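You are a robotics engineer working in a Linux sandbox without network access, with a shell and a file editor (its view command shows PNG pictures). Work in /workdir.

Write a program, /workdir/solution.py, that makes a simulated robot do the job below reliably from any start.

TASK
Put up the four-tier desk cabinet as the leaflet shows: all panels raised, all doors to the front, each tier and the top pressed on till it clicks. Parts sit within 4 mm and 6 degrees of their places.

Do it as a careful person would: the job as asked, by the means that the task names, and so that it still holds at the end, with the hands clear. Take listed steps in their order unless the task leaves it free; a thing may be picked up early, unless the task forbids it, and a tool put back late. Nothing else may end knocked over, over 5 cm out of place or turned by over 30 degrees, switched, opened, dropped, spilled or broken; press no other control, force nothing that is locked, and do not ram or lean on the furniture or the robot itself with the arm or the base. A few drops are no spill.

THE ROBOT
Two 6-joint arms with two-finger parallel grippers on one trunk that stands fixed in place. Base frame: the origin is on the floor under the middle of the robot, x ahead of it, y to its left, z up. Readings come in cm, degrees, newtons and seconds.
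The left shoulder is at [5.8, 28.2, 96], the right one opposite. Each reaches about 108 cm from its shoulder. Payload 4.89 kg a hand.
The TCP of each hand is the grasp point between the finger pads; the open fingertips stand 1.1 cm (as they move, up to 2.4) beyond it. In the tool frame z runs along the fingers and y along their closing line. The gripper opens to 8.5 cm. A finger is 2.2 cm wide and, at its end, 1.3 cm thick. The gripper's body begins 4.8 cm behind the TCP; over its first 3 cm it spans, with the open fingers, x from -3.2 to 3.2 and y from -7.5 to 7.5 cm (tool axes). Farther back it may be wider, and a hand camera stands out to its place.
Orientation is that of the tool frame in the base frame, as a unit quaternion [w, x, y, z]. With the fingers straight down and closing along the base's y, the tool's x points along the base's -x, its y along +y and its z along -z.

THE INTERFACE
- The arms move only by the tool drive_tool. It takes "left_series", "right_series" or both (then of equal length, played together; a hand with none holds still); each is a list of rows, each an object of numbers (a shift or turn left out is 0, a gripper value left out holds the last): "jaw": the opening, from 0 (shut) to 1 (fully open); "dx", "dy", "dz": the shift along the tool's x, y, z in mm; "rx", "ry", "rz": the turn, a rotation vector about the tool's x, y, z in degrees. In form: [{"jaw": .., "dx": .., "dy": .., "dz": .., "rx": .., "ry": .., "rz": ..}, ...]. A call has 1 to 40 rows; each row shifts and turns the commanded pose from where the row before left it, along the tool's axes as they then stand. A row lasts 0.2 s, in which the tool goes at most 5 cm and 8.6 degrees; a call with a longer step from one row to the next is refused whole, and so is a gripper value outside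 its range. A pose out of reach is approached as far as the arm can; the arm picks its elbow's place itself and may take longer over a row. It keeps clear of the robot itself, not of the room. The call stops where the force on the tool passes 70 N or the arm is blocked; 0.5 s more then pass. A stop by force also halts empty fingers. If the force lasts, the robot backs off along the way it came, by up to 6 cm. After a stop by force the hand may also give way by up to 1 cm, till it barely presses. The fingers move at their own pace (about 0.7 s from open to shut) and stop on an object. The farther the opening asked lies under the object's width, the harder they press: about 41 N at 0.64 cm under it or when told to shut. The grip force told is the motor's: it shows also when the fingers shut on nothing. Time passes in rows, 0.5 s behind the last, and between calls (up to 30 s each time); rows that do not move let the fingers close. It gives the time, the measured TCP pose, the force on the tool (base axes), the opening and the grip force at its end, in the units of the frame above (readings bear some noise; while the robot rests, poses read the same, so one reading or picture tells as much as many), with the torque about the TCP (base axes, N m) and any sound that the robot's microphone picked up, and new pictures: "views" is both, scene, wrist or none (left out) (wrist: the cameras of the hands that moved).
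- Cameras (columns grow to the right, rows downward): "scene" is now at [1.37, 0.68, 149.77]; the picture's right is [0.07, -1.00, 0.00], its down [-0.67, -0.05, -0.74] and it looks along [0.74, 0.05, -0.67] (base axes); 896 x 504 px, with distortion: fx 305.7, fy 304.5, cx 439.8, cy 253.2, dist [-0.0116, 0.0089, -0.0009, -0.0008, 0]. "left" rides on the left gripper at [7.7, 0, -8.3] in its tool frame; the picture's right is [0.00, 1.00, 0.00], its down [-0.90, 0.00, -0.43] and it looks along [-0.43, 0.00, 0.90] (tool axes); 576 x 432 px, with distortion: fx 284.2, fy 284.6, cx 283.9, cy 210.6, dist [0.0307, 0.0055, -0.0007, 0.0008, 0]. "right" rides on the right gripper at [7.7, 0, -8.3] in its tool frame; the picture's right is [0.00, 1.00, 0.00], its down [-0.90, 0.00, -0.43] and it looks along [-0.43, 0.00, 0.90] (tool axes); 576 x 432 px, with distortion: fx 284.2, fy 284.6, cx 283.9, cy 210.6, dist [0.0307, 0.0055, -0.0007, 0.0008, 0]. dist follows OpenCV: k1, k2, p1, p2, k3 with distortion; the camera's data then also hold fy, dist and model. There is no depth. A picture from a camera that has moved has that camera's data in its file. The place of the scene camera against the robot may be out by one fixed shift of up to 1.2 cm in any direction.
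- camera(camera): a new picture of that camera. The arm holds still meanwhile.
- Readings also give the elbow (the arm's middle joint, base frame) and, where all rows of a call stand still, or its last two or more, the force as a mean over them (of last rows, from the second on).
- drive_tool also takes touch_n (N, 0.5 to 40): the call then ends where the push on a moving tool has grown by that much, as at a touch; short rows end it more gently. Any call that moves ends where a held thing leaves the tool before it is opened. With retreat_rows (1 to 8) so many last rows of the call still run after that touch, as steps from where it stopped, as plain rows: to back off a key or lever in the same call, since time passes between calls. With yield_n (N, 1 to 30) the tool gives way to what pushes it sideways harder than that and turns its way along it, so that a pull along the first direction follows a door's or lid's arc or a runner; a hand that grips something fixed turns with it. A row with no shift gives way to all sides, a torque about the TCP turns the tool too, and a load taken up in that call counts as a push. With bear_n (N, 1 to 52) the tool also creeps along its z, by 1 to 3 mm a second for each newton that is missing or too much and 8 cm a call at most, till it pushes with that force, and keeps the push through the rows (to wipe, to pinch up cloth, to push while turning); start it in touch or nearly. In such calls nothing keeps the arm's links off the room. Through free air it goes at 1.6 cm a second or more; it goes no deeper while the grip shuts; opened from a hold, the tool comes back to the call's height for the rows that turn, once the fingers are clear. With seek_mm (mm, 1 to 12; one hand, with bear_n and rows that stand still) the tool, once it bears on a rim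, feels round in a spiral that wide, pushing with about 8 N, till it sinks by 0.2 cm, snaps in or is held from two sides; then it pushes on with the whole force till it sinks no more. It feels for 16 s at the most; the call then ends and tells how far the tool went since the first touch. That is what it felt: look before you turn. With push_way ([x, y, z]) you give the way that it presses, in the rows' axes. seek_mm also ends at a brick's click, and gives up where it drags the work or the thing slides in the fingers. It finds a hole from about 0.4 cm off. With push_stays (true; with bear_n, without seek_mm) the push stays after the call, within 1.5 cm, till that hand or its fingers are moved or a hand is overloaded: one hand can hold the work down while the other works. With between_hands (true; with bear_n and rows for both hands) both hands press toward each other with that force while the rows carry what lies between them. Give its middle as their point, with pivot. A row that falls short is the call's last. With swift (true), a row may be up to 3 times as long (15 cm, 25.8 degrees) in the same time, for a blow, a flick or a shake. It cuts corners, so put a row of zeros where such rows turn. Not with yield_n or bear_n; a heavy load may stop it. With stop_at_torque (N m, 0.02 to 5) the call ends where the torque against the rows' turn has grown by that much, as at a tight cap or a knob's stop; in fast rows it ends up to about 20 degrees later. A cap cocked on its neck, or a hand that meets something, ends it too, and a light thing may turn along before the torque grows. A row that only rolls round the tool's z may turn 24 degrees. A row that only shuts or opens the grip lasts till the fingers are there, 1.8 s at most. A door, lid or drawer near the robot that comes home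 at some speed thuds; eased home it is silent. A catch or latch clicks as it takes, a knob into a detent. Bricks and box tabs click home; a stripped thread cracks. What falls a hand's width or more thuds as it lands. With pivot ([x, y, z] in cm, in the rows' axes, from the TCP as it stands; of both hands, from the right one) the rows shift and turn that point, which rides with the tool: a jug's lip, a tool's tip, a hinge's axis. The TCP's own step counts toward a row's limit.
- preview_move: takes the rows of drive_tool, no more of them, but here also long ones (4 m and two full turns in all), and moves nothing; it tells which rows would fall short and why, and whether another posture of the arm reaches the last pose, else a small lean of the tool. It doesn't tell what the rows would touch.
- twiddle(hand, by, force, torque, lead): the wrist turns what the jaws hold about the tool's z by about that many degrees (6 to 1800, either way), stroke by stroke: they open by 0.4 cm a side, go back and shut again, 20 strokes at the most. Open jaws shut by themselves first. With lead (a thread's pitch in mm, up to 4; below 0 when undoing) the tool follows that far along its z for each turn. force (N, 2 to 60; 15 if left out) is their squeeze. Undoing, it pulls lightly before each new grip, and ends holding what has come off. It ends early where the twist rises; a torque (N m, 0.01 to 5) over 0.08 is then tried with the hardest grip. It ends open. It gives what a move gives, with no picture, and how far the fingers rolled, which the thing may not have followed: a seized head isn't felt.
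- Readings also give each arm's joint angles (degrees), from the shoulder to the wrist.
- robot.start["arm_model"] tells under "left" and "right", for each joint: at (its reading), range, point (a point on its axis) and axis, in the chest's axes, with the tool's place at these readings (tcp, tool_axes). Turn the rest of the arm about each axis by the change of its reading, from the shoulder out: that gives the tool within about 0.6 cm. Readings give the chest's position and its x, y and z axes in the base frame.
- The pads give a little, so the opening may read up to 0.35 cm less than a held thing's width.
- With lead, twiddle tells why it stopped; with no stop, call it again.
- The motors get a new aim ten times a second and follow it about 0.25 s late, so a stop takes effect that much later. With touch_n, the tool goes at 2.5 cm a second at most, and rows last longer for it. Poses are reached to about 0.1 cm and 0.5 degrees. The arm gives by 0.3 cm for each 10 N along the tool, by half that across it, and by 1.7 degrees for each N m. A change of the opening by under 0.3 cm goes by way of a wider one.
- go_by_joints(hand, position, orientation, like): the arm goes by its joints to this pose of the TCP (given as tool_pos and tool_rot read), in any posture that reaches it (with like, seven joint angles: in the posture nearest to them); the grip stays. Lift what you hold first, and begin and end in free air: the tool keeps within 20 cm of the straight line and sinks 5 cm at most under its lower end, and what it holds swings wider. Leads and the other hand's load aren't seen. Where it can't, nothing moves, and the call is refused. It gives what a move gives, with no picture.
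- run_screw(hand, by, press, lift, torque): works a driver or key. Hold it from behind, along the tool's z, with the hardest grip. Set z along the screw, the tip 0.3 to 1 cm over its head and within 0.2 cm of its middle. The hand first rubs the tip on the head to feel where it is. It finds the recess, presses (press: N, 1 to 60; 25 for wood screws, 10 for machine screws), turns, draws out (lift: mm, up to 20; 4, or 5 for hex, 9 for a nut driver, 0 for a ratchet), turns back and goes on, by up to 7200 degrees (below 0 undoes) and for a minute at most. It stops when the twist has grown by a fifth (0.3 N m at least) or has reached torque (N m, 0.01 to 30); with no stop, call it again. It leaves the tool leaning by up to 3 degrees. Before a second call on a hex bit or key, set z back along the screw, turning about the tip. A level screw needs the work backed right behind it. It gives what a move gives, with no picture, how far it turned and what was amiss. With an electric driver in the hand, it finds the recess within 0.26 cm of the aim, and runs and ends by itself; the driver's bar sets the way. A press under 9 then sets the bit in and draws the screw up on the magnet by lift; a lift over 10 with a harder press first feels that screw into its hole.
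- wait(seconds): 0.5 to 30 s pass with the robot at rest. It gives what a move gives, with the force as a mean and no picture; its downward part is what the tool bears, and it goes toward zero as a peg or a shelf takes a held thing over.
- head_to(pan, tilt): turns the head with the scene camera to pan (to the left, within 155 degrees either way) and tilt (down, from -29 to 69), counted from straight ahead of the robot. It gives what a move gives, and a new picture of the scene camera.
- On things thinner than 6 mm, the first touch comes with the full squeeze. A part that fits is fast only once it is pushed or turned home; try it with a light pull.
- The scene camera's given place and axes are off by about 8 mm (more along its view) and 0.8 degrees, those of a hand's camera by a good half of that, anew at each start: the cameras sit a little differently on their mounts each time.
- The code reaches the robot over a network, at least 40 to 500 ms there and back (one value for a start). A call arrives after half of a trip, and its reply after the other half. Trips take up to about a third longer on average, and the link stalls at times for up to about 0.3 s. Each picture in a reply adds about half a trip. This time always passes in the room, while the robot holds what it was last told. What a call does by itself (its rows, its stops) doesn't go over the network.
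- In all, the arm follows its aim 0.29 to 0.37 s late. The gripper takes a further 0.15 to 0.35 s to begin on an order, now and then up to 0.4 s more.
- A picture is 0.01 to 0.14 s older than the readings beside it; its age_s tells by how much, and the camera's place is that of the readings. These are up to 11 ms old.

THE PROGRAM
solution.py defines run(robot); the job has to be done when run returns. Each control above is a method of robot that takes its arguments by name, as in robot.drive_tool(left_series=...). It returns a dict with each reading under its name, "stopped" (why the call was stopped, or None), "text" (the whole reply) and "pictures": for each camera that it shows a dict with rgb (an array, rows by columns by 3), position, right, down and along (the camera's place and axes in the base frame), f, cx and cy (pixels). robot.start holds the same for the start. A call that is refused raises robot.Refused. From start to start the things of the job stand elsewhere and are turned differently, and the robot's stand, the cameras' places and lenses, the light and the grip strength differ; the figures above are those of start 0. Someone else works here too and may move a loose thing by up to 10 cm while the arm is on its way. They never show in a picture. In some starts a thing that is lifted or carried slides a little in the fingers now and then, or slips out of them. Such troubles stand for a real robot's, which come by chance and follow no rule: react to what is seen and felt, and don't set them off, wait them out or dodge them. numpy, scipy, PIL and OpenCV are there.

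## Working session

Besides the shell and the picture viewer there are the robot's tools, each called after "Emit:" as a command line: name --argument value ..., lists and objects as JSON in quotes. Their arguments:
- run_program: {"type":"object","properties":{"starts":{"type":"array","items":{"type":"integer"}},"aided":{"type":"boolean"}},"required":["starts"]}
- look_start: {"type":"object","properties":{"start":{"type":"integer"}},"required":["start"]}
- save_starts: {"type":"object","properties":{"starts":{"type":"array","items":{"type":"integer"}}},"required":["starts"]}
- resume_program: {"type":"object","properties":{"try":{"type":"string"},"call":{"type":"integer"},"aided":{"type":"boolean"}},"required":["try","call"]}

Start 0 reads:
clock: 0.0
left_tool_pos: [59.28, 27.72, 107.16]
left_tool_rot: [0.0, 0.0, 1.0, 0.0]
left_wrist_force: [0.2, -0.3, -0.2]
left_moment: [0.02, -0.01, -0.02]
left_opening: 8.49
left_finger_force: 0.1
left_joint angles: [0.9, 6.6, 0.0, 93.4, 100.1, 90.0, 0.9]
left_elbow: [11.04, 41.3, 138.27]
right_tool_pos: [52.22, -20.34, 101.1]
right_tool_rot: [0.0, 0.0, 1.0, 0.0]
right_wrist_force: [-0.2, -0.1, 0.0]
right_moment: [0.05, 0.01, -0.01]
right_opening: 8.49
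right_finger_force: 0.1
right_joint angles: [9.9, 3.1, 0.0, 106.4, 109.6, 90.0, 9.9]
right_elbow: [8.19, -40.53, 138.28]
chest position: [-0.02, 0.01, 96.0]
chest axes: [[1.0, 0.0, 0.0], [0.0, 1.0, 0.0], [0.0, 0.0, 1.0]]
head pan, tilt: [3.9, 42.4]
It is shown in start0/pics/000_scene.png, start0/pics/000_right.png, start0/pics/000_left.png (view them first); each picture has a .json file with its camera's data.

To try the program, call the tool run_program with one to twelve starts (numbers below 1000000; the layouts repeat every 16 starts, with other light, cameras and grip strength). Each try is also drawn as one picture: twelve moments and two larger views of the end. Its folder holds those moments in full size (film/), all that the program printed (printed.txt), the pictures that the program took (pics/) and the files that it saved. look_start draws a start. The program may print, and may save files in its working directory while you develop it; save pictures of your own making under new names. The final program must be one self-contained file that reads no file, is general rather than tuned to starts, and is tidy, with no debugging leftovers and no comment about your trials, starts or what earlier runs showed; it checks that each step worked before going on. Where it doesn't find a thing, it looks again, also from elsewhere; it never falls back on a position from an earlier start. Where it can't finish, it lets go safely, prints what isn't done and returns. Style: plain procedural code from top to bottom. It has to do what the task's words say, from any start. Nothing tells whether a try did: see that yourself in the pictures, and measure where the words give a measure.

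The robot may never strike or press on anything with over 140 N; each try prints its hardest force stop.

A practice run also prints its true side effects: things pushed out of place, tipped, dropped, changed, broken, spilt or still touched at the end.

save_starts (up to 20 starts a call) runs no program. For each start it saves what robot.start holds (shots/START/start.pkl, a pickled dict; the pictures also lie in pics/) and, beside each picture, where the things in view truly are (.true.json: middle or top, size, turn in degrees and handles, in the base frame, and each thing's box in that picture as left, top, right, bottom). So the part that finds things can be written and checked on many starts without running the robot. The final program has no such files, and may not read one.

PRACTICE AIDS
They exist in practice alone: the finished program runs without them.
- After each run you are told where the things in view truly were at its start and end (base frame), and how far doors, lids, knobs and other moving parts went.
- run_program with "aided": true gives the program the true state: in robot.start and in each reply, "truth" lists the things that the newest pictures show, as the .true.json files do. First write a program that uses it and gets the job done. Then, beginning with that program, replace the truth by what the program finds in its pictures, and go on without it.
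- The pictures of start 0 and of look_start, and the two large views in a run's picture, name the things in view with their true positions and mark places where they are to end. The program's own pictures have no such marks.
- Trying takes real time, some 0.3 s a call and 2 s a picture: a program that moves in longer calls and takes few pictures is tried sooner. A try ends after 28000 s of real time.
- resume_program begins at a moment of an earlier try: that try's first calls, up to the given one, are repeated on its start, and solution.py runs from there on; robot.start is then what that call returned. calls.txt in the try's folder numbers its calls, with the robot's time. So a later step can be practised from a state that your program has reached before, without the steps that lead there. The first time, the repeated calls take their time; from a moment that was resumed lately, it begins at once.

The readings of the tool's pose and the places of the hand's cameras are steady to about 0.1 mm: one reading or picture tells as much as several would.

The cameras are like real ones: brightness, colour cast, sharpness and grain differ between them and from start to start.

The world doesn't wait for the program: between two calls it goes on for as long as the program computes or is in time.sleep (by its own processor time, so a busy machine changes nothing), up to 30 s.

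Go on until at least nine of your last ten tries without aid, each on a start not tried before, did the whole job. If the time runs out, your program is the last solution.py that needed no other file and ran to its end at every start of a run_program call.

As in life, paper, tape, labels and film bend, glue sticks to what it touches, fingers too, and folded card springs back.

```bash
cd /workdir; ls -laR . | head -50; cat start0/pics/*.json; nproc; free -g
```

```text
.:
total 16
drwxr-xr-x  4 agent agent 4096 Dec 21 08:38 .
drwxr-xr-x 22 root  root  4096 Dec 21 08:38 ..
drwxr-xr-x  2 agent agent 4096 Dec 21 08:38 pics
drwxr-xr-x  3 agent agent 4096 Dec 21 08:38 start0

./pics:
total 8
drwxr-xr-x 2 agent agent 4096 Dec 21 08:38 .
drwxr-xr-x 4 agent agent 4096 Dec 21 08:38 ..

./start0:
total 12
drwxr-xr-x 3 agent agent 4096 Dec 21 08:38 .
drwxr-xr-x 4 agent agent 4096 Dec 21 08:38 ..
drwxr-xr-x 2 agent agent 4096 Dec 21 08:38 pics

./start0/pics:
total 1200
drwxr-xr-x 2 agent agent   4096 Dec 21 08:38 .
drwxr-xr-x 3 agent agent   4096 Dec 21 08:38 ..
-rw-r--r-- 1 agent agent    272 Jan  1  1970 000_left.json
-rw-r--r-- 1 agent agent 321423 Jan  1  1970 000_left.png
-rw-r--r-- 1 agent agent    273 Jan  1  1970 000_right.json
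-rw-r--r-- 1 agent agent 319948 Jan  1  1970 000_right.png
-rw-r--r-- 1 agent agent    274 Jan  1  1970 000_scene.json
-rw-r--r-- 1 agent agent 559210 Jan  1  1970 000_scene.png
{"position": [51.65, 27.79, 115.59], "right": [0.0004, 1.0, -0.0013], "down": [0.9033, 0.0003, 0.4292], "along": [0.4292, -0.0013, -0.9033], "f": 284.2, "cx": 283.9, "cy": 210.6, "fy": 284.6, "dist": [0.0307, 0.0055, -0.0007, 0.0008, 0], "model": "radial", "age_s": 0.109}{"position": [44.51, -20.33, 109.48], "right": [0.0004, 1.0, -0.0009], "down": [0.9034, 0.0001, 0.4289], "along": [0.4289, -0.0009, -0.9034], "f": 284.2, "cx": 283.9, "cy": 210.6, "fy": 284.6, "dist": [0.0307, 0.0055, -0.0007, 0.0008, 0], "model": "radial", "age_s": 0.131}{"position": [1.37, 0.68, 149.77], "right": [0.0688, -0.9976, 0.0], "down": [-0.6726, -0.0464, -0.7386], "along": [0.7368, 0.0508, -0.6742], "f": 305.7, "cx": 439.8, "cy": 253.2, "fy": 304.5, "dist": [-0.0116, 0.0089, -0.0009, -0.0008, 0], "model": "radial", "age_s": 0.128}2
               total        used        free      shared  buff/cache   available
Mem:               3           0           3           0           0           3
Swap:              0           0           0
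```

View /workdir/start0/pics/000_scene.png

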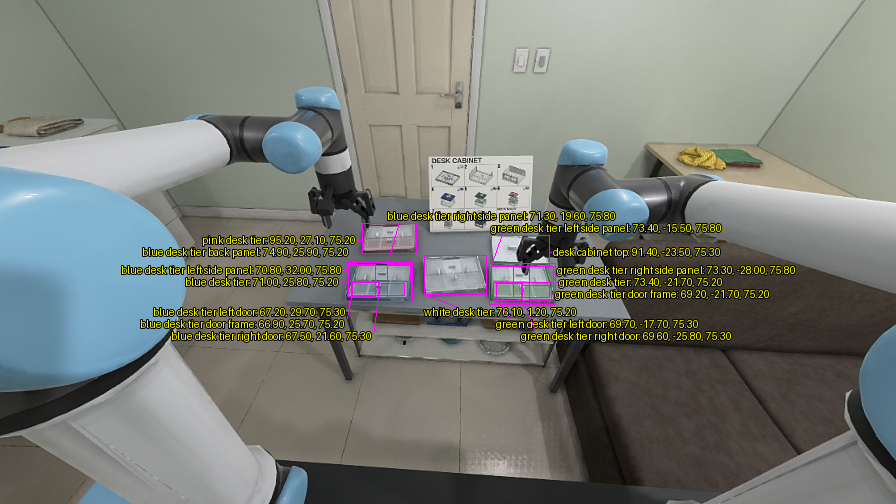

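View /workdir/start0/pics/000_right.png

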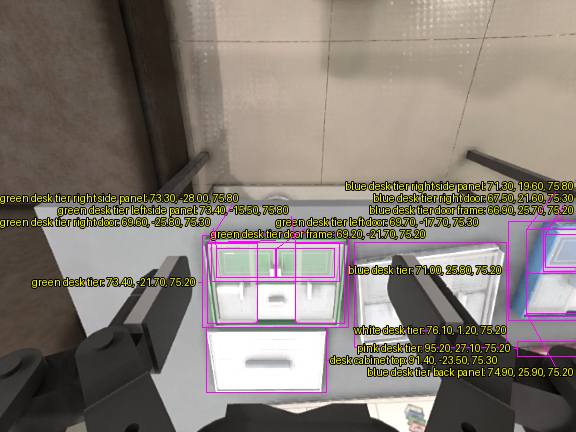

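View /workdir/start0/pics/000_left.png

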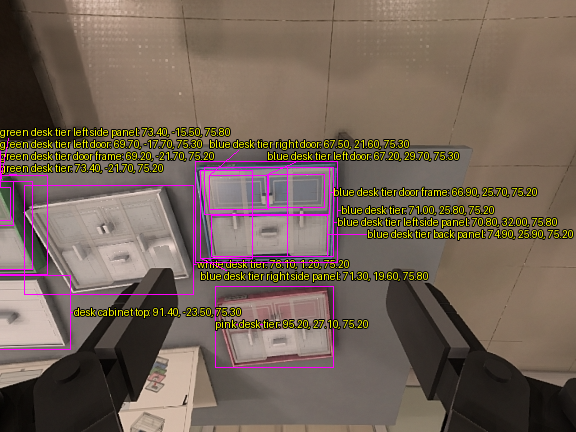

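Emit:
save_starts --starts '[0,1,2,3,4,5,6,7,8,9,10,11,12,13,14,15]'

```text
shots/0: start.pkl, pics/000_scene.true.json, pics/000_right.true.json, pics/000_left.true.json
shots/1: start.pkl, pics/000_scene.true.json, pics/000_right.true.json, pics/000_left.true.json
shots/2: start.pkl, pics/000_scene.true.json, pics/000_right.true.json, pics/000_left.true.json
shots/3: start.pkl, pics/000_scene.true.json, pics/000_right.true.json, pics/000_left.true.json
shots/4: start.pkl, pics/000_scene.true.json, pics/000_right.true.json, pics/000_left.true.json
shots/5: start.pkl, pics/000_scene.true.json, pics/000_right.true.json, pics/000_left.true.json
shots/6: start.pkl, pics/000_scene.true.json, pics/000_right.true.json, pics/000_left.true.json
shots/7: start.pkl, pics/000_scene.true.json, pics/000_right.true.json, pics/000_left.true.json
shots/8: start.pkl, pics/000_scene.true.json, pics/000_right.true.json, pics/000_left.true.json
shots/9: start.pkl, pics/000_scene.true.json, pics/000_right.true.json, pics/000_left.true.json
shots/10: start.pkl, pics/000_scene.true.json, pics/000_right.true.json, pics/000_left.true.json
shots/11: start.pkl, pics/000_scene.true.json, pics/000_right.true.json, pics/000_left.true.json
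shots/12: start.pkl, pics/000_scene.true.json, pics/000_right.true.json, pics/000_left.true.json
shots/13: start.pkl, pics/000_scene.true.json, pics/000_right.true.json, pics/000_left.true.json
shots/14: start.pkl, pics/000_scene.true.json, pics/000_right.true.json, pics/000_left.true.json
shots/15: start.pkl, pics/000_scene.true.json, pics/000_right.true.json, pics/000_left.true.json
```

```bash
cd /workdir; ls -R shots | head -40; cat shots/0/pics/*scene*.true.json; python3 -V; python3 -c "import cv2,scipy,numpy;print(cv2.__version__,scipy.__version__,numpy.__version__)"; pip list 2>/dev/null
```

```text
shots:
0
1
10
11
12
13
14
15
2
3
4
5
6
7
8
9

shots/0:
pics
start.pkl

shots/0/pics:
000_left.json
000_left.png
000_left.true.json
000_right.json
000_right.png
000_right.true.json
000_scene.json
000_scene.png
000_scene.true.json

shots/1:
pics
start.pkl

shots/1/pics:
000_left.json
000_left.png
{"time_s": 0.0, "things": [{"name": "white desk tier", "centre": [76.1, 1.2, 75.2], "size": [20.0, 15.6, 2.4], "yaw": -81.0, "tilt": 0, "foot_top_z": [74.0, 76.4], "box": [424, 255, 486, 294]}, {"name": "blue desk tier", "centre": [71.0, 25.8, 75.2], "size": [20.0, 15.6, 2.4], "yaw": -88.0, "tilt": 0, "foot_top_z": [74.0, 76.4], "box": [345, 262, 412, 301]}, {"name": "green desk tier", "centre": [73.4, -21.7, 75.2], "size": [20.0, 15.6, 2.4], "yaw": -90.0, "tilt": 0, "foot_top_z": [74.0, 76.4], "box": [489, 263, 555, 304]}, {"name": "pink desk tier", "centre": [95.2, 27.1, 75.2], "size": [20.0, 15.6, 2.4], "yaw": -82.0, "tilt": 0, "foot_top_z": [74.0, 76.4], "box": [362, 223, 416, 253]}, {"name": "desk cabinet top", "centre": [91.4, -23.5, 75.3], "size": [20.0, 15.6, 2.7], "yaw": -90.0, "tilt": 0, "foot_top_z": [74.0, 76.7], "box": [491, 235, 549, 266]}, {"name": "green desk tier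 door frame", "centre": [69.2, -21.7, 75.2], "handles": [[72.7, -21.7, 75.2]], "moves": "turns", "axis": [0.0, -1.0, 0.0], "pivot": [66.1, -21.7, 75.2], "now": -0.0, "shut_open": [0.0, 90.0], "box": [493, 282, 551, 300]}, {"name": "green desk tier left door", "centre": [69.7, -17.7, 75.3], "handles": [[70.3, -21.2, 76.2]], "moves": "turns", "axis": [-1.0, 0.0, 0.0], "pivot": [67.0, -13.5, 75.2], "now": -0.0, "shut_open": [0.0, 95.0], "box": [496, 283, 522, 297]}, {"name": "green desk tier right door", "centre": [69.6, -25.8, 75.3], "handles": [[70.3, -22.2, 76.2]], "moves": "turns", "axis": [1.0, 0.0, 0.0], "pivot": [67.0, -29.9, 75.2], "now": -0.0, "shut_open": [0.0, 95.0], "box": [521, 285, 549, 297]}, {"name": "blue desk tier left door", "centre": [67.2, 29.7, 75.3], "handles": [[68.0, 26.2, 76.2]], "moves": "turns", "axis": [-1.0, -0.04, 0.0], "pivot": [64.4, 33.8, 75.2], "now": -0.0, "shut_open": [0.0, 95.0], "box": [352, 282, 379, 295]}, {"name": "blue desk tier door frame", "centre": [66.9, 25.7, 75.2], "handles": [[70.4, 25.8, 75.2]], "moves": "turns", "axis": [0.04, -1.0, 0.0], "pivot": [63.8, 25.5, 75.2], "now": -0.0, "shut_open": [0.0, 90.0], "box": [351, 281, 407, 297]}, {"name": "green desk tier left side panel", "centre": [73.4, -15.5, 75.8], "handles": [[73.4, -16.7, 76.7]], "moves": "turns", "axis": [-1.0, 0.0, 0.0], "pivot": [73.4, -12.3, 75.7], "now": -0.0, "shut_open": [0.0, 90.0], "box": [491, 265, 513, 297]}, {"name": "blue desk tier right door", "centre": [67.5, 21.6, 75.3], "handles": [[68.0, 25.2, 76.2]], "moves": "turns", "axis": [1.0, 0.04, 0.0], "pivot": [65.0, 17.4, 75.2], "now": -0.0, "shut_open": [0.0, 95.0], "box": [378, 283, 404, 295]}, {"name": "blue desk tier left side panel", "centre": [70.8, 32.0, 75.8], "handles": [[70.9, 30.8, 76.7]],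 "moves": "turns", "axis": [-1.0, -0.04, 0.0], "pivot": [70.7, 35.2, 75.7], "now": -0.0, "shut_open": [0.0, 90.0], "box": [348, 264, 375, 296]}, {"name": "green desk tier right side panel", "centre": [73.3, -28.0, 75.8], "handles": [[73.3, -26.7, 76.7]], "moves": "turns", "axis": [1.0, 0.0, 0.0], "pivot": [73.3, -31.2, 75.7], "now": -0.0, "shut_open": [0.0, 90.0], "box": [529, 266, 553, 299]}, {"name": "blue desk tier right side panel", "centre": [71.3, 19.6, 75.8], "handles": [[71.2, 20.8, 76.7]], "moves": "turns", "axis": [1.0, 0.04, 0.0], "pivot": [71.4, 16.4, 75.7], "now": -0.0, "shut_open": [0.0, 90.0], "box": [387, 264, 411, 297]}, {"name": "blue desk tier back panel", "centre": [74.9, 25.9, 75.2], "handles": [[73.7, 25.9, 76.2]], "moves": "turns", "axis": [-0.04, 1.0, 0.0], "pivot": [78.3, 26.1, 75.2], "now": -0.0, "shut_open": [0.0, 90.0], "box": [355, 265, 410, 281]}]}Python 3.13.15
4.12.0 1.16.1 2.3.5
```

```bash
cd /workdir; python3 -c "
import pickle,json
d=pickle.load(open('shots/0/start.pkl','rb'))
for k,v in d.items():
    if k=='pictures':
        for c,p in v.items(): print(c,{a:(b if a!='rgb' else b.shape) for a,b in p.items()})
    else: print(k,':',v)
for s in range(16):
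    seen={}
    for c in ['scene','left','right']:
        for t in json.load(open(f'shots/{s}/pics/000_{c}.true.json'))['things']:
            seen[t['name']]=t
    print(s, pickle.load(open(f'shots/{s}/start.pkl','rb'))['left_tool_pos'], pickle.load(open(f'shots/{s}/start.pkl','rb'))['right_tool_pos'])
    for n,t in seen.items():
        if 'size' in t: print('   ',n,t['centre'],t['size'],t['yaw'])
"
python3 -c "
import cv2
im=cv2.imread('/workdir/shots/0/pics/000_scene.png')
cv2.imwrite('/workdir/pics/a.png',cv2.resize(im[140:320,320:600],None,fx=5,fy=5,interpolation=cv2.INTER_CUBIC))
"
```

```text
stopped : None
text : clock: 0.0
left_tool_pos: [59.28, 27.72, 107.16]
left_tool_rot: [0.0, 0.0, 1.0, 0.0]
left_wrist_force: [0.2, -0.3, -0.2]
left_moment: [0.02, -0.01, -0.02]
left_opening: 8.49
left_finger_force: 0.1
left_joint angles: [0.9, 6.6, 0.0, 93.4, 100.1, 90.0, 0.9]
left_elbow: [11.04, 41.3, 138.27]
right_tool_pos: [52.22, -20.34, 101.1]
right_tool_rot: [0.0, 0.0, 1.0, 0.0]
right_wrist_force: [-0.2, -0.1, 0.0]
right_moment: [0.05, 0.01, -0.01]
right_opening: 8.49
right_finger_force: 0.1
right_joint angles: [9.9, 3.1, 0.0, 106.4, 109.6, 90.0, 9.9]
right_elbow: [8.19, -40.53, 138.28]
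chest position: [-0.02, 0.01, 96.0]
chest axes: [[1.0, 0.0, 0.0], [0.0, 1.0, 0.0], [0.0, 0.0, 1.0]]
head pan, tilt: [3.9, 42.4]
clock : 0.0
left_tool_pos : [59.28, 27.72, 107.16]
left_tool_rot : [0.0, 0.0, 1.0, 0.0]
left_wrist_force : [0.2, -0.3, -0.2]
left_moment : [0.02, -0.01, -0.02]
left_opening : 8.49
left_finger_force : 0.1
left_joint angles : [0.9, 6.6, 0.0, 93.4, 100.1, 90.0, 0.9]
left_elbow : [11.04, 41.3, 138.27]
right_tool_pos : [52.22, -20.34, 101.1]
right_tool_rot : [0.0, 0.0, 1.0, 0.0]
right_wrist_force : [-0.2, -0.1, 0.0]
right_moment : [0.05, 0.01, -0.01]
right_opening : 8.49
right_finger_force : 0.1
right_joint angles : [9.9, 3.1, 0.0, 106.4, 109.6, 90.0, 9.9]
right_elbow : [8.19, -40.53, 138.28]
chest position : [-0.02, 0.01, 96.0]
chest axes : [[1.0, 0.0, 0.0], [0.0, 1.0, 0.0], [0.0, 0.0, 1.0]]
head pan, tilt : [3.9, 42.4]
scene {'position': array([  1.37,   0.68, 149.77]), 'right': array([ 0.0688, -0.9976,  0.    ]), 'down': array([-0.6726, -0.0464, -0.7386]), 'along': array([ 0.7368,  0.0508, -0.6742]), 'f': 305.7, 'cx': 439.8, 'cy': 253.2, 'fy': 304.5, 'dist': array([-0.0116,  0.0089, -0.0009, -0.0008,  0.    ]), 'model': 'radial', 'age_s': 0.128, 'rgb': (504, 896, 3)}
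right {'position': array([ 44.51, -20.33, 109.48]), 'right': array([ 4.e-04,  1.e+00, -9.e-04]), 'down': array([9.034e-01, 1.000e-04, 4.289e-01]), 'along': array([ 4.289e-01, -9.000e-04, -9.034e-01]), 'f': 284.2, 'cx': 283.9, 'cy': 210.6, 'fy': 284.6, 'dist': array([ 0.0307,  0.0055, -0.0007,  0.0008,  0.    ]), 'model': 'radial', 'age_s': 0.131, 'rgb': (432, 576, 3)}
left {'position': array([ 51.65,  27.79, 115.59]), 'right': array([ 4.0e-04,  1.0e+00, -1.3e-03]), 'down': array([9.033e-01, 3.000e-04, 4.292e-01]), 'along': array([ 0.4292, -0.0013, -0.9033]), 'f': 284.2, 'cx': 283.9, 'cy': 210.6, 'fy': 284.6, 'dist': array([ 0.0307,  0.0055, -0.0007,  0.0008,  0.    ]), 'model': 'radial', 'age_s': 0.109, 'rgb': (432, 576, 3)}
arm_model : {'left': {'at': [0.93, 6.64, 0.0, 93.43, 100.09, 89.98, 0.94], 'range': [[-170.0, 170.0], [-95.0, 112.0], [0.0, 0.0], [2.0, 164.0], [-66.0, 273.0], [-170.0, 170.0], [-175.0, 175.0]], 'point': [[6.0, 42.0, 0.0], [5.78, 28.2, 0.0], [5.78, 28.2, 0.0], [10.9, 41.22, 42.21], [49.49, 40.59, 35.36], [49.29, 27.89, 35.36], [59.29, 27.73, 25.36]], 'axis': [[0.0, 0.0, -1.0], [0.0162, 0.9999, 0.0], [0.0, 0.0, 0.0], [0.0162, 0.9999, 0.0], [-0.0162, -0.9999, 0.0], [0.9999, -0.0162, 0.0003], [-0.0003, 0.0003, 1.0]], 'slides': [False, False, False, False, False, False, False], 'tcp': [59.29, 27.72, 11.16], 'tool_axes': [[-1.0, -0.0002, -0.0003], [-0.0002, 1.0, -0.0003], [0.0003, -0.0003, -1.0]]}, 'right': {'at': [9.88, 3.14, 0.0, 106.43, 109.57, 90.0, 9.88], 'range': [[-170.0, 170.0], [-95.0, 112.0], [0.0, 0.0], [2.0, 164.0], [-66.0, 273.0], [-170.0, 170.0], [-175.0, 175.0]], 'point': [[6.0, -42.0, 0.0], [3.63, -28.4, 0.0], [3.63, -28.4, 0.0], [8.18, -40.91, 42.44], [44.56, -34.57, 29.31], [42.38, -22.06, 29.31], [52.24, -20.34, 19.31]], 'axis': [[0.0,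 0.0, 1.0], [-0.1716, 0.9852, 0.0], [0.0, 0.0, 0.0], [-0.1716, 0.9852, 0.0], [0.1716, -0.9852, 0.0], [-0.9852, -0.1716, 0.0], [0.0, 0.0, -1.0]], 'slides': [False, False, False, False, False, False, False], 'tcp': [52.24, -20.34, 5.1], 'tool_axes': [[-1.0, 0.0, 0.0], [0.0, 1.0, 0.0], [0.0, 0.0, -1.0]]}}
0 [59.28, 27.72, 107.16] [52.22, -20.34, 101.1]
    white desk tier [76.1, 1.2, 75.2] [20.0, 15.6, 2.4] -81.0
    blue desk tier [71.0, 25.8, 75.2] [20.0, 15.6, 2.4] -88.0
    green desk tier [73.4, -21.7, 75.2] [20.0, 15.6, 2.4] -90.0
    pink desk tier [95.2, 27.1, 75.2] [20.0, 15.6, 2.4] -82.0
    desk cabinet top [91.4, -23.5, 75.3] [20.0, 15.6, 2.7] -90.0
1 [56.46, 19.09, 98.48] [64.81, -29.52, 102.05]
    white desk tier [80.3, 2.2, 75.2] [20.0, 15.6, 2.4] -90.0
    blue desk tier [75.9, 24.0, 75.2] [20.0, 15.6, 2.4] -91.0
    green desk tier [76.3, -21.0, 75.2] [20.0, 15.6, 2.4] -93.0
    pink desk tier [96.7, 24.9, 75.2] [20.0, 15.6, 2.4] -91.0
    desk cabinet top [94.4, -25.9, 75.3] [20.0, 15.6, 2.7] -88.0
2 [54.52, 29.69, 99.08] [53.02, -18.17, 104.86]
    white desk tier [80.6, 3.8, 75.2] [20.0, 15.6, 2.4] -94.0
    blue desk tier [77.0, 28.5, 75.2] [20.0, 15.6, 2.4] -98.0
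    green desk tier [77.8, -18.5, 75.2] [20.0, 15.6, 2.4] -90.0
    pink desk tier [100.5, 23.6, 75.2] [20.0, 15.6, 2.4] -97.0
    desk cabinet top [98.4, -21.1, 75.3] [20.0, 15.6, 2.7] -7.0
3 [60.16, 23.89, 107.29] [58.16, -32.42, 100.61]
    white desk tier [81.8, -4.5, 75.2] [20.0, 15.6, 2.4] -90.0
    blue desk tier [77.6, 17.4, 75.2] [20.0, 15.6, 2.4] -90.0
    green desk tier [77.7, -28.3, 75.2] [20.0, 15.6, 2.4] -85.0
    pink desk tier [96.0, 23.2, 75.2] [20.0, 15.6, 2.4] -87.0
    desk cabinet top [97.5, -32.1, 75.3] [20.0, 15.6, 2.7] -100.0
4 [52.23, 20.35, 103.11] [61.96, -39.1, 99.94]
    white desk tier [74.4, -5.9, 75.2] [20.0, 15.6, 2.4] -88.0
    blue desk tier [71.0, 18.3, 75.2] [20.0, 15.6, 2.4] -89.0
    green desk tier [72.5, -29.9, 75.2] [20.0, 15.6, 2.4] -88.0
    pink desk tier [94.6, 13.5, 75.2] [20.0, 15.6, 2.4] -85.0
    desk cabinet top [95.9, -30.9, 75.3] [20.0, 15.6, 2.7] -100.0
5 [59.97, 22.44, 100.39] [54.52, -27.67, 102.41]
    white desk tier [78.1, 0.2, 75.2] [20.0, 15.6, 2.4] -84.0
    blue desk tier [77.9, 23.9, 75.2] [20.0, 15.6, 2.4] -85.0
    green desk tier [77.2, -24.8, 75.2] [20.0, 15.6, 2.4] -87.0
    pink desk tier [100.3, 21.5, 75.2] [20.0, 15.6, 2.4] -85.0
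    desk cabinet top [99.7, -17.0, 75.3] [20.0, 15.6, 2.7] -91.0
6 [59.36, 25.68, 100.94] [52.33, -20.1, 98.12]
    white desk tier [76.4, 0.8, 75.2] [20.0, 15.6, 2.4] -86.0
    blue desk tier [72.6, 25.3, 75.2] [20.0, 15.6, 2.4] -83.0
    green desk tier [72.7, -22.8, 75.2] [20.0, 15.6, 2.4] -83.0
    pink desk tier [91.4, 24.1, 75.2] [20.0, 15.6, 2.4] -92.0
    desk cabinet top [92.1, -22.1, 75.3] [20.0, 15.6, 2.7] -86.0
7 [53.78, 15.86, 106.56] [63.13, -42.97, 105.34]
    white desk tier [77.6, -10.2, 75.2] [20.0, 15.6, 2.4] -85.0
    blue desk tier [73.4, 13.4, 75.2] [20.0, 15.6, 2.4] -86.0
    green desk tier [71.7, -34.0, 75.2] [20.0, 15.6, 2.4] -88.0
    pink desk tier [93.5, 14.1, 75.2] [20.0, 15.6, 2.4] -95.0
    desk cabinet top [92.3, -32.6, 75.3] [20.0, 15.6, 2.7] -3.0
8 [51.1, 23.11, 103.06] [59.65, -29.54, 100.72]
    white desk tier [76.8, -3.7, 75.2] [20.0, 15.6, 2.4] -95.0
    blue desk tier [77.6, 21.2, 75.2] [20.0, 15.6, 2.4] -90.0
    green desk tier [77.6, -26.8, 75.2] [20.0, 15.6, 2.4] -92.0
    pink desk tier [96.3, 18.0, 75.2] [20.0, 15.6, 2.4] -89.0
    desk cabinet top [95.7, -25.4, 75.3] [20.0, 15.6, 2.7] -90.0
9 [52.8, 18.78, 105.42] [57.97, -29.38, 100.54]
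    white desk tier [78.3, 0.4, 75.2] [20.0, 15.6, 2.4] -71.0
    blue desk tier [72.8, 24.3, 75.2] [20.0, 15.6, 2.4] -89.0
    green desk tier [73.8, -23.4, 75.2] [20.0, 15.6, 2.4] -90.0
    pink desk tier [92.5, 25.6, 75.2] [20.0, 15.6, 2.4] -100.0
    desk cabinet top [91.2, -26.5, 75.3] [20.0, 15.6, 2.7] -91.0
10 [72.05, 32.41, 100.36] [54.6, -27.2, 103.69]
    white desk tier [78.5, -0.7, 75.2] [20.0, 15.6, 2.4] -95.0
    blue desk tier [73.6, 25.5, 75.2] [20.0, 15.6, 2.4] -94.0
    green desk tier [73.1, -23.6, 75.2] [20.0, 15.6, 2.4] -86.0
    pink desk tier [92.6, 24.7, 75.2] [20.0, 15.6, 2.4] -95.0
    desk cabinet top [91.3, -23.3, 75.3] [20.0, 15.6, 2.7] -89.0
11 [64.61, 20.35, 102.61] [64.7, -26.28, 106.5]
    white desk tier [78.5, -5.9, 75.2] [20.0, 15.6, 2.4] -95.0
    blue desk tier [72.2, 18.5, 75.2] [20.0, 15.6, 2.4] -82.0
    green desk tier [73.0, -29.8, 75.2] [20.0, 15.6, 2.4] -85.0
    pink desk tier [92.0, 19.3, 75.2] [20.0, 15.6, 2.4] -91.0
    desk cabinet top [91.4, -29.7, 75.3] [20.0, 15.6, 2.7] -89.0
12 [61.47, 17.16, 108.86] [70.61, -31.97, 101.02]
    white desk tier [76.0, -10.5, 75.2] [20.0, 15.6, 2.4] -91.0
    blue desk tier [73.5, 12.8, 75.2] [20.0, 15.6, 2.4] -86.0
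    green desk tier [72.6, -33.5, 75.2] [20.0, 15.6, 2.4] -93.0
    pink desk tier [93.4, 19.1, 75.2] [20.0, 15.6, 2.4] -76.0
    desk cabinet top [92.8, -36.2, 75.3] [20.0, 15.6, 2.7] -104.0
13 [70.71, 37.75, 97.98] [60.33, -26.99, 104.53]
    white desk tier [78.0, 0.4, 75.2] [20.0, 15.6, 2.4] -105.0
    blue desk tier [71.3, 25.4, 75.2] [20.0, 15.6, 2.4] -90.0
    green desk tier [72.0, -23.7, 75.2] [20.0, 15.6, 2.4] -95.0
    pink desk tier [92.7, 27.4, 75.2] [20.0, 15.6, 2.4] -111.0
    desk cabinet top [92.2, -25.2, 75.3] [20.0, 15.6, 2.7] -77.0
14 [67.44, 28.32, 105.12] [69.14, -18.23, 98.87]
    white desk tier [78.4, 6.8, 75.2] [20.0, 15.6, 2.4] -93.0
    blue desk tier [76.2, 30.0, 75.2] [20.0, 15.6, 2.4] -91.0
    green desk tier [77.1, -17.1, 75.2] [20.0, 15.6, 2.4] -84.0
    pink desk tier [98.7, 23.2, 75.2] [20.0, 15.6, 2.4] -95.0
    desk cabinet top [98.1, -20.8, 75.3] [20.0, 15.6, 2.7] -89.0
15 [64.72, 24.38, 100.55] [57.25, -28.81, 100.08]
    white desk tier [77.1, -1.1, 75.2] [20.0, 15.6, 2.4] -86.0
    blue desk tier [73.1, 23.8, 75.2] [20.0, 15.6, 2.4] -85.0
    green desk tier [70.9, -24.9, 75.2] [20.0, 15.6, 2.4] -89.0
    pink desk tier [92.6, 25.4, 75.2] [20.0, 15.6, 2.4] -88.0
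    desk cabinet top [91.0, -28.2, 75.3] [20.0, 15.6, 2.7] -102.0
```

View /workdir/pics/a.png

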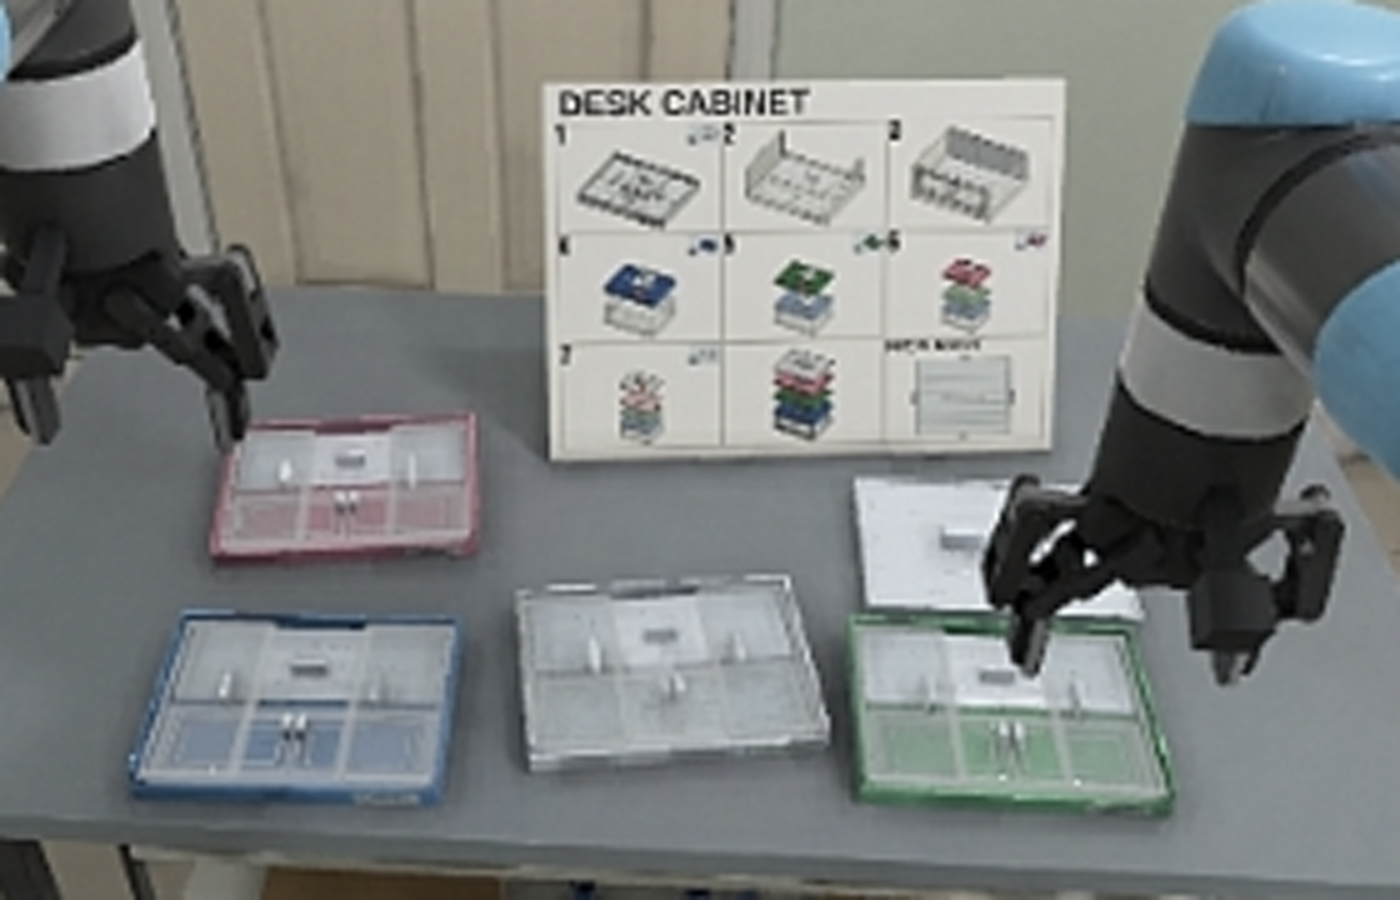

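```bash
cd /workdir; python3 -c "
import cv2,numpy as np
rows=[]
ims=[]
for s in range(16):
    im=cv2.imread(f'/workdir/shots/{s}/pics/000_scene.png')
    c=cv2.resize(im[130:340,300:610],None,fx=1.6,fy=1.6,interpolation=cv2.INTER_CUBIC)
    cv2.putText(c,str(s),(5,25),0,0.9,(0,255,255),2)
    ims.append(c)
cv2.imwrite('/workdir/pics/a.png',np.vstack([np.hstack(ims[i*4:i*4+4]) for i in range(4)]))
"
```

```text
(no output)
```

View /workdir/pics/a.png

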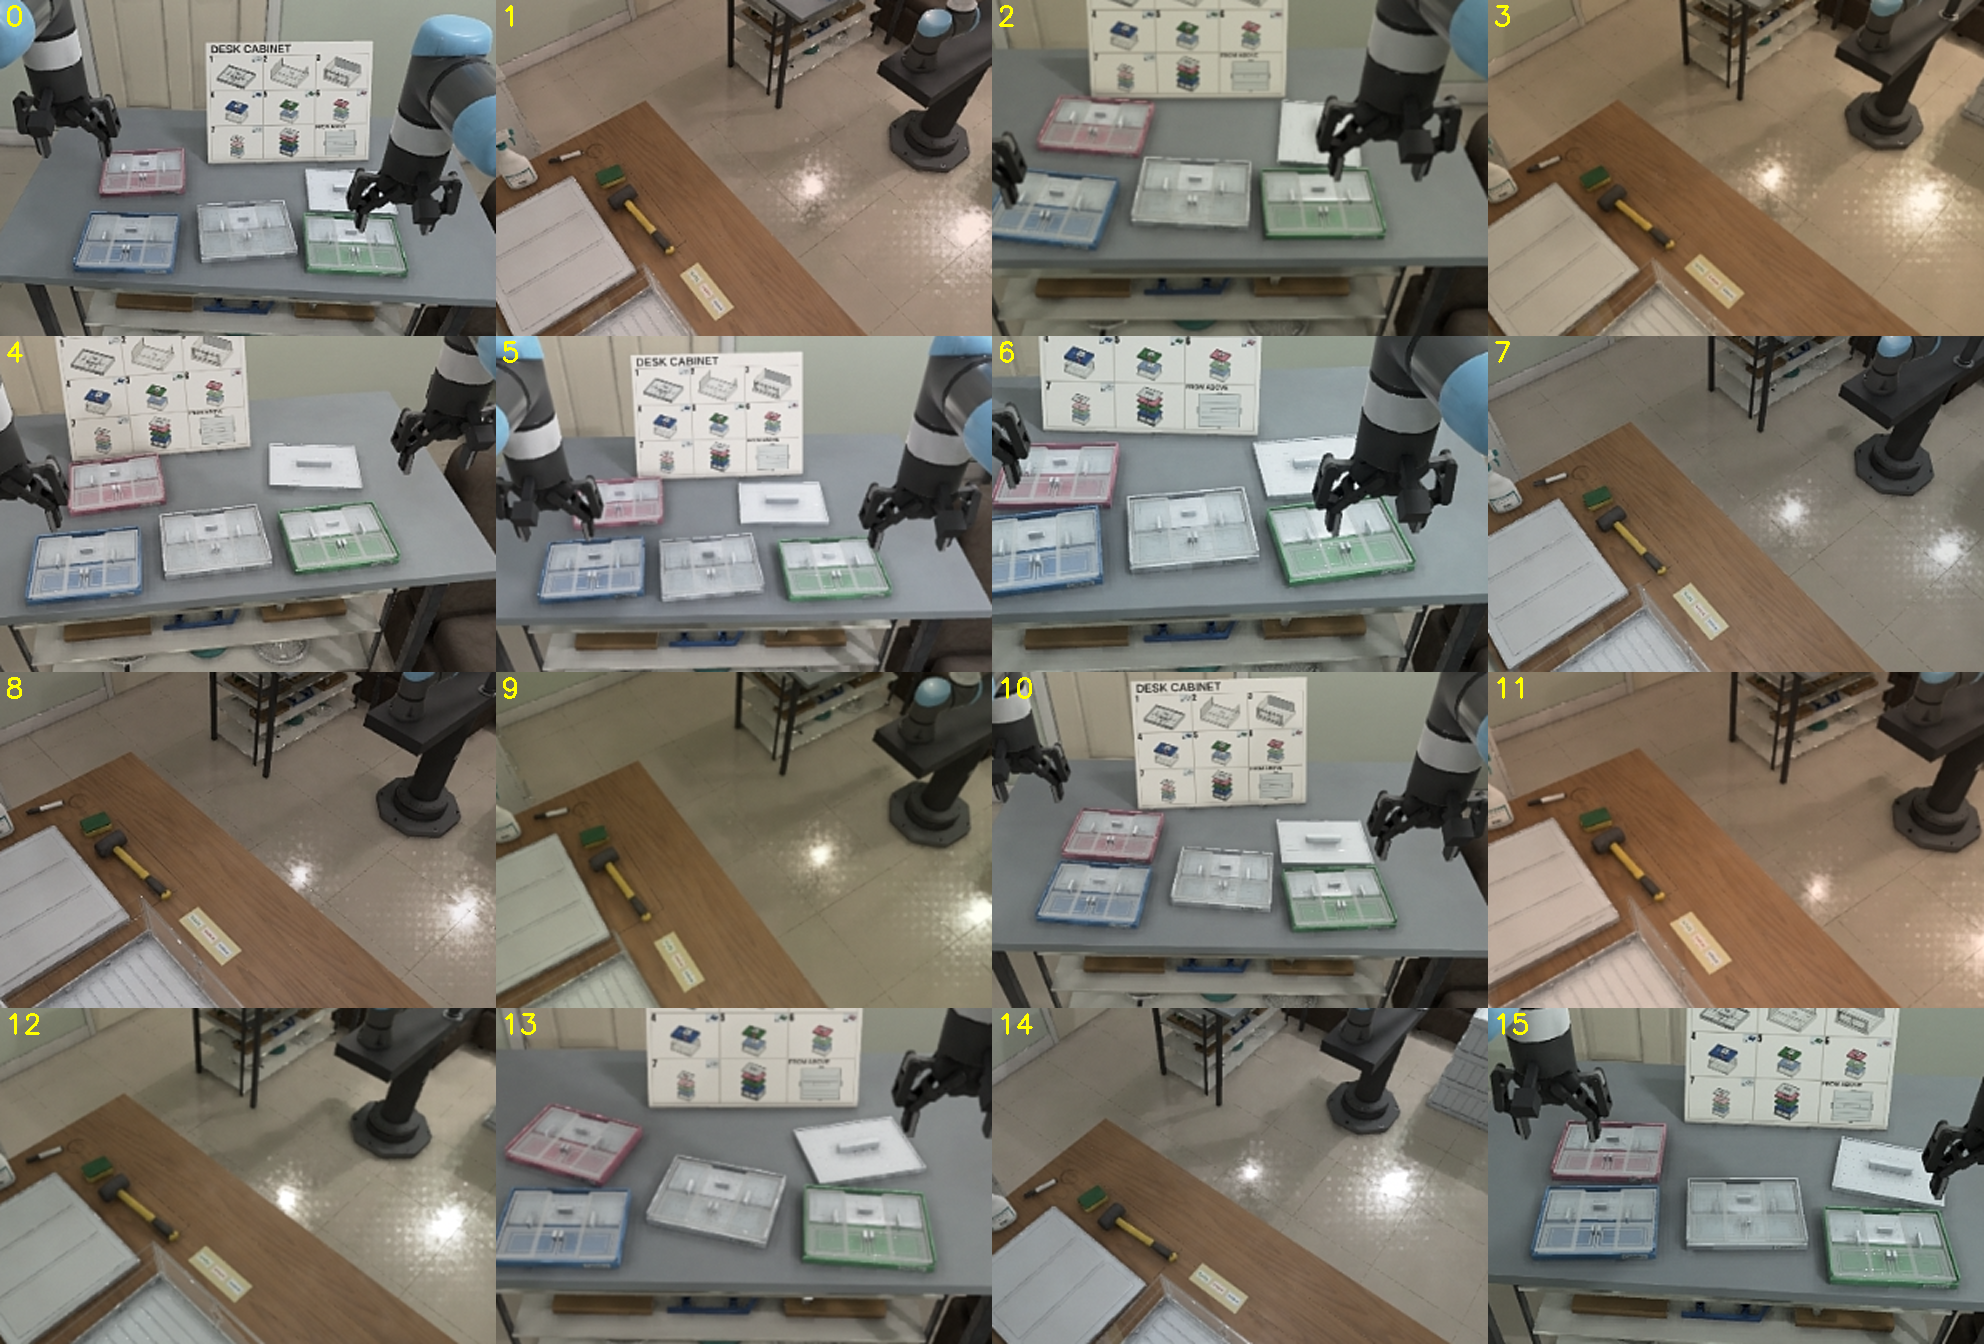

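```bash
cd /workdir; python3 -c "
import pickle,json
for s in range(16):
    d=pickle.load(open(f'shots/{s}/start.pkl','rb'))
    p=d['pictures']['scene']
    print(s,p['position'],p['along'],p['f'],p['rgb'].shape,d.get('head pan, tilt'),d['chest position'], d['pictures']['left']['f'], d['pictures']['left']['dist'], d['pictures']['left']['model'])
print(pickle.load(open(f'shots/1/start.pkl','rb'))['text'])
"
python3 -c "
import cv2,numpy as np
ims=[]
for s in range(16):
  for c in ['right','left']:
    im=cv2.imread(f'/workdir/shots/{s}/pics/000_{c}.png')
    c=cv2.resize(im,None,fx=0.55,fy=0.55,interpolation=cv2.INTER_AREA)
    cv2.putText(c,str(s),(5,25),0,0.9,(0,255,255),2)
    ims.append(c)
ims+= [ims[0]*0]*4
cv2.imwrite('/workdir/pics/a.png',np.vstack([np.hstack(ims[i*6:i*6+6]) for i in range(6)]))
"
```

```text
0 [  1.37   0.68 149.77] [ 0.7368  0.0508 -0.6742] 305.7 (504, 896, 3) [3.9, 42.4] [-0.02, 0.01, 96.0] 284.2 [ 0.0307  0.0055 -0.0007  0.0008  0.    ] radial
1 [-72.59 209.99 218.78] [ 0.4276 -0.3324 -0.8406] 292.7 (504, 896, 3) None [0.0, 0.01, 95.98] 284.2 [ 0.0307  0.0055 -0.0007  0.0008  0.    ] radial
2 [ 1.2400e+00 -1.0000e-02  1.4951e+02] [ 0.7211 -0.0008 -0.6928] 378.8 (504, 896, 3) [-0.1, 43.9] [-0.01, 0.01, 96.02] 284.2 [ 0.0307  0.0055 -0.0007  0.0008  0.    ] radial
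3 [-62.98 218.74 213.25] [ 0.3827 -0.399  -0.8333] 287.4 (504, 896, 3) None [-0.0, 0.01, 96.02] 284.2 [ 0.0307  0.0055 -0.0007  0.0008  0.    ] radial
4 [  1.15  -1.07 149.45] [ 0.7128 -0.0782 -0.697 ] 334.1 (504, 896, 3) [-6.3, 44.2] [0.0, 0.02, 96.01] 284.2 [ 0.0307  0.0055 -0.0007  0.0008  0.    ] radial
5 [  1.5   -0.29 149.94] [ 0.7504 -0.0212 -0.6606] 324.9 (504, 896, 3) [-1.6, 41.3] [-0.0, 0.0, 95.99] 284.2 [ 0.0307  0.0055 -0.0007  0.0008  0.    ] radial
6 [  1.18  -0.51 149.45] [ 0.7153 -0.0375 -0.6978] 400.9 (504, 896, 3) [-3.0, 44.3] [0.01, -0.02, 96.01] 284.2 [ 0.0307  0.0055 -0.0007  0.0008  0.    ] radial
7 [-76.18 204.24 215.6 ] [ 0.422  -0.3525 -0.8353] 290.5 (504, 896, 3) None [-0.01, 0.01, 96.01] 284.2 [ 0.0307  0.0055 -0.0007  0.0008  0.    ] radial
8 [-79.05 218.6  198.08] [ 0.4692 -0.4069 -0.7837] 302.3 (504, 896, 3) None [-0.01, 0.01, 96.0] 284.2 [ 0.0307  0.0055 -0.0007  0.0008  0.    ] radial
9 [-83.41 199.4  223.19] [ 0.4548 -0.2855 -0.8436] 301.7 (504, 896, 3) None [-0.0, 0.01, 95.99] 284.2 [ 0.0307  0.0055 -0.0007  0.0008  0.    ] radial
10 [  1.34   0.15 149.69] [ 0.7333  0.0114 -0.6798] 320.9 (504, 896, 3) [0.9, 42.8] [0.01, -0.01, 96.0] 284.2 [ 0.0307  0.0055 -0.0007  0.0008  0.    ] radial
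11 [-89.67 214.58 197.58] [ 0.51   -0.3764 -0.7734] 315.7 (504, 896, 3) None [-0.0, -0.01, 96.0] 284.2 [ 0.0307  0.0055 -0.0007  0.0008  0.    ] radial
12 [-77.65 216.33 202.1 ] [ 0.4293 -0.4213 -0.7989] 295.9 (504, 896, 3) None [-0.0, -0.02, 96.0] 284.2 [ 0.0307  0.0055 -0.0007  0.0008  0.    ] radial
13 [  1.22   0.24 149.48] [ 0.7187  0.0177 -0.695 ] 395.1 (504, 896, 3) [1.4, 44.0] [0.01, 0.01, 95.99] 284.2 [ 0.0307  0.0055 -0.0007  0.0008  0.    ] radial
14 [-56.45 229.32 216.98] [ 0.3356 -0.4181 -0.8441] 276.0 (504, 896, 3) None [0.01, 0.0, 96.0] 284.2 [ 0.0307  0.0055 -0.0007  0.0008  0.    ] radial
15 [  1.17   0.66 149.43] [ 0.7137  0.048  -0.6988] 381.5 (504, 896, 3) [3.9, 44.3] [-0.01, -0.01, 96.0] 284.2 [ 0.0307  0.0055 -0.0007  0.0008  0.    ] radial
clock: 0.0
left_tool_pos: [56.46, 19.09, 98.48]
left_tool_rot: [0.0, 0.0, 1.0, 0.0]
left_wrist_force: [-0.2, 0.9, 0.8]
left_moment: [-0.01, 0.01, 0.01]
left_opening: 8.53
left_finger_force: 0.0
left_joint angles: [10.4, 10.3, 0.0, 102.4, 112.7, 90.0, 10.4]
left_elbow: [13.4, 39.85, 137.83]
right_tool_pos: [64.81, -29.52, 102.05]
right_tool_rot: [0.0, 0.0, 1.0, 0.0]
right_wrist_force: [0.6, -0.4, -0.2]
right_moment: [-0.01, 0.01, -0.01]
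right_opening: 8.52
right_finger_force: 0.1
right_joint angles: [-0.9, 14.9, 0.0, 91.1, 106.0, 90.0, -0.9]
right_elbow: [16.84, -41.39, 137.12]
chest position: [0.0, 0.01, 95.98]
chest axes: [[1.0, 0.0, 0.0], [0.0, 1.0, 0.0], [0.0, 0.0, 1.0]]
```

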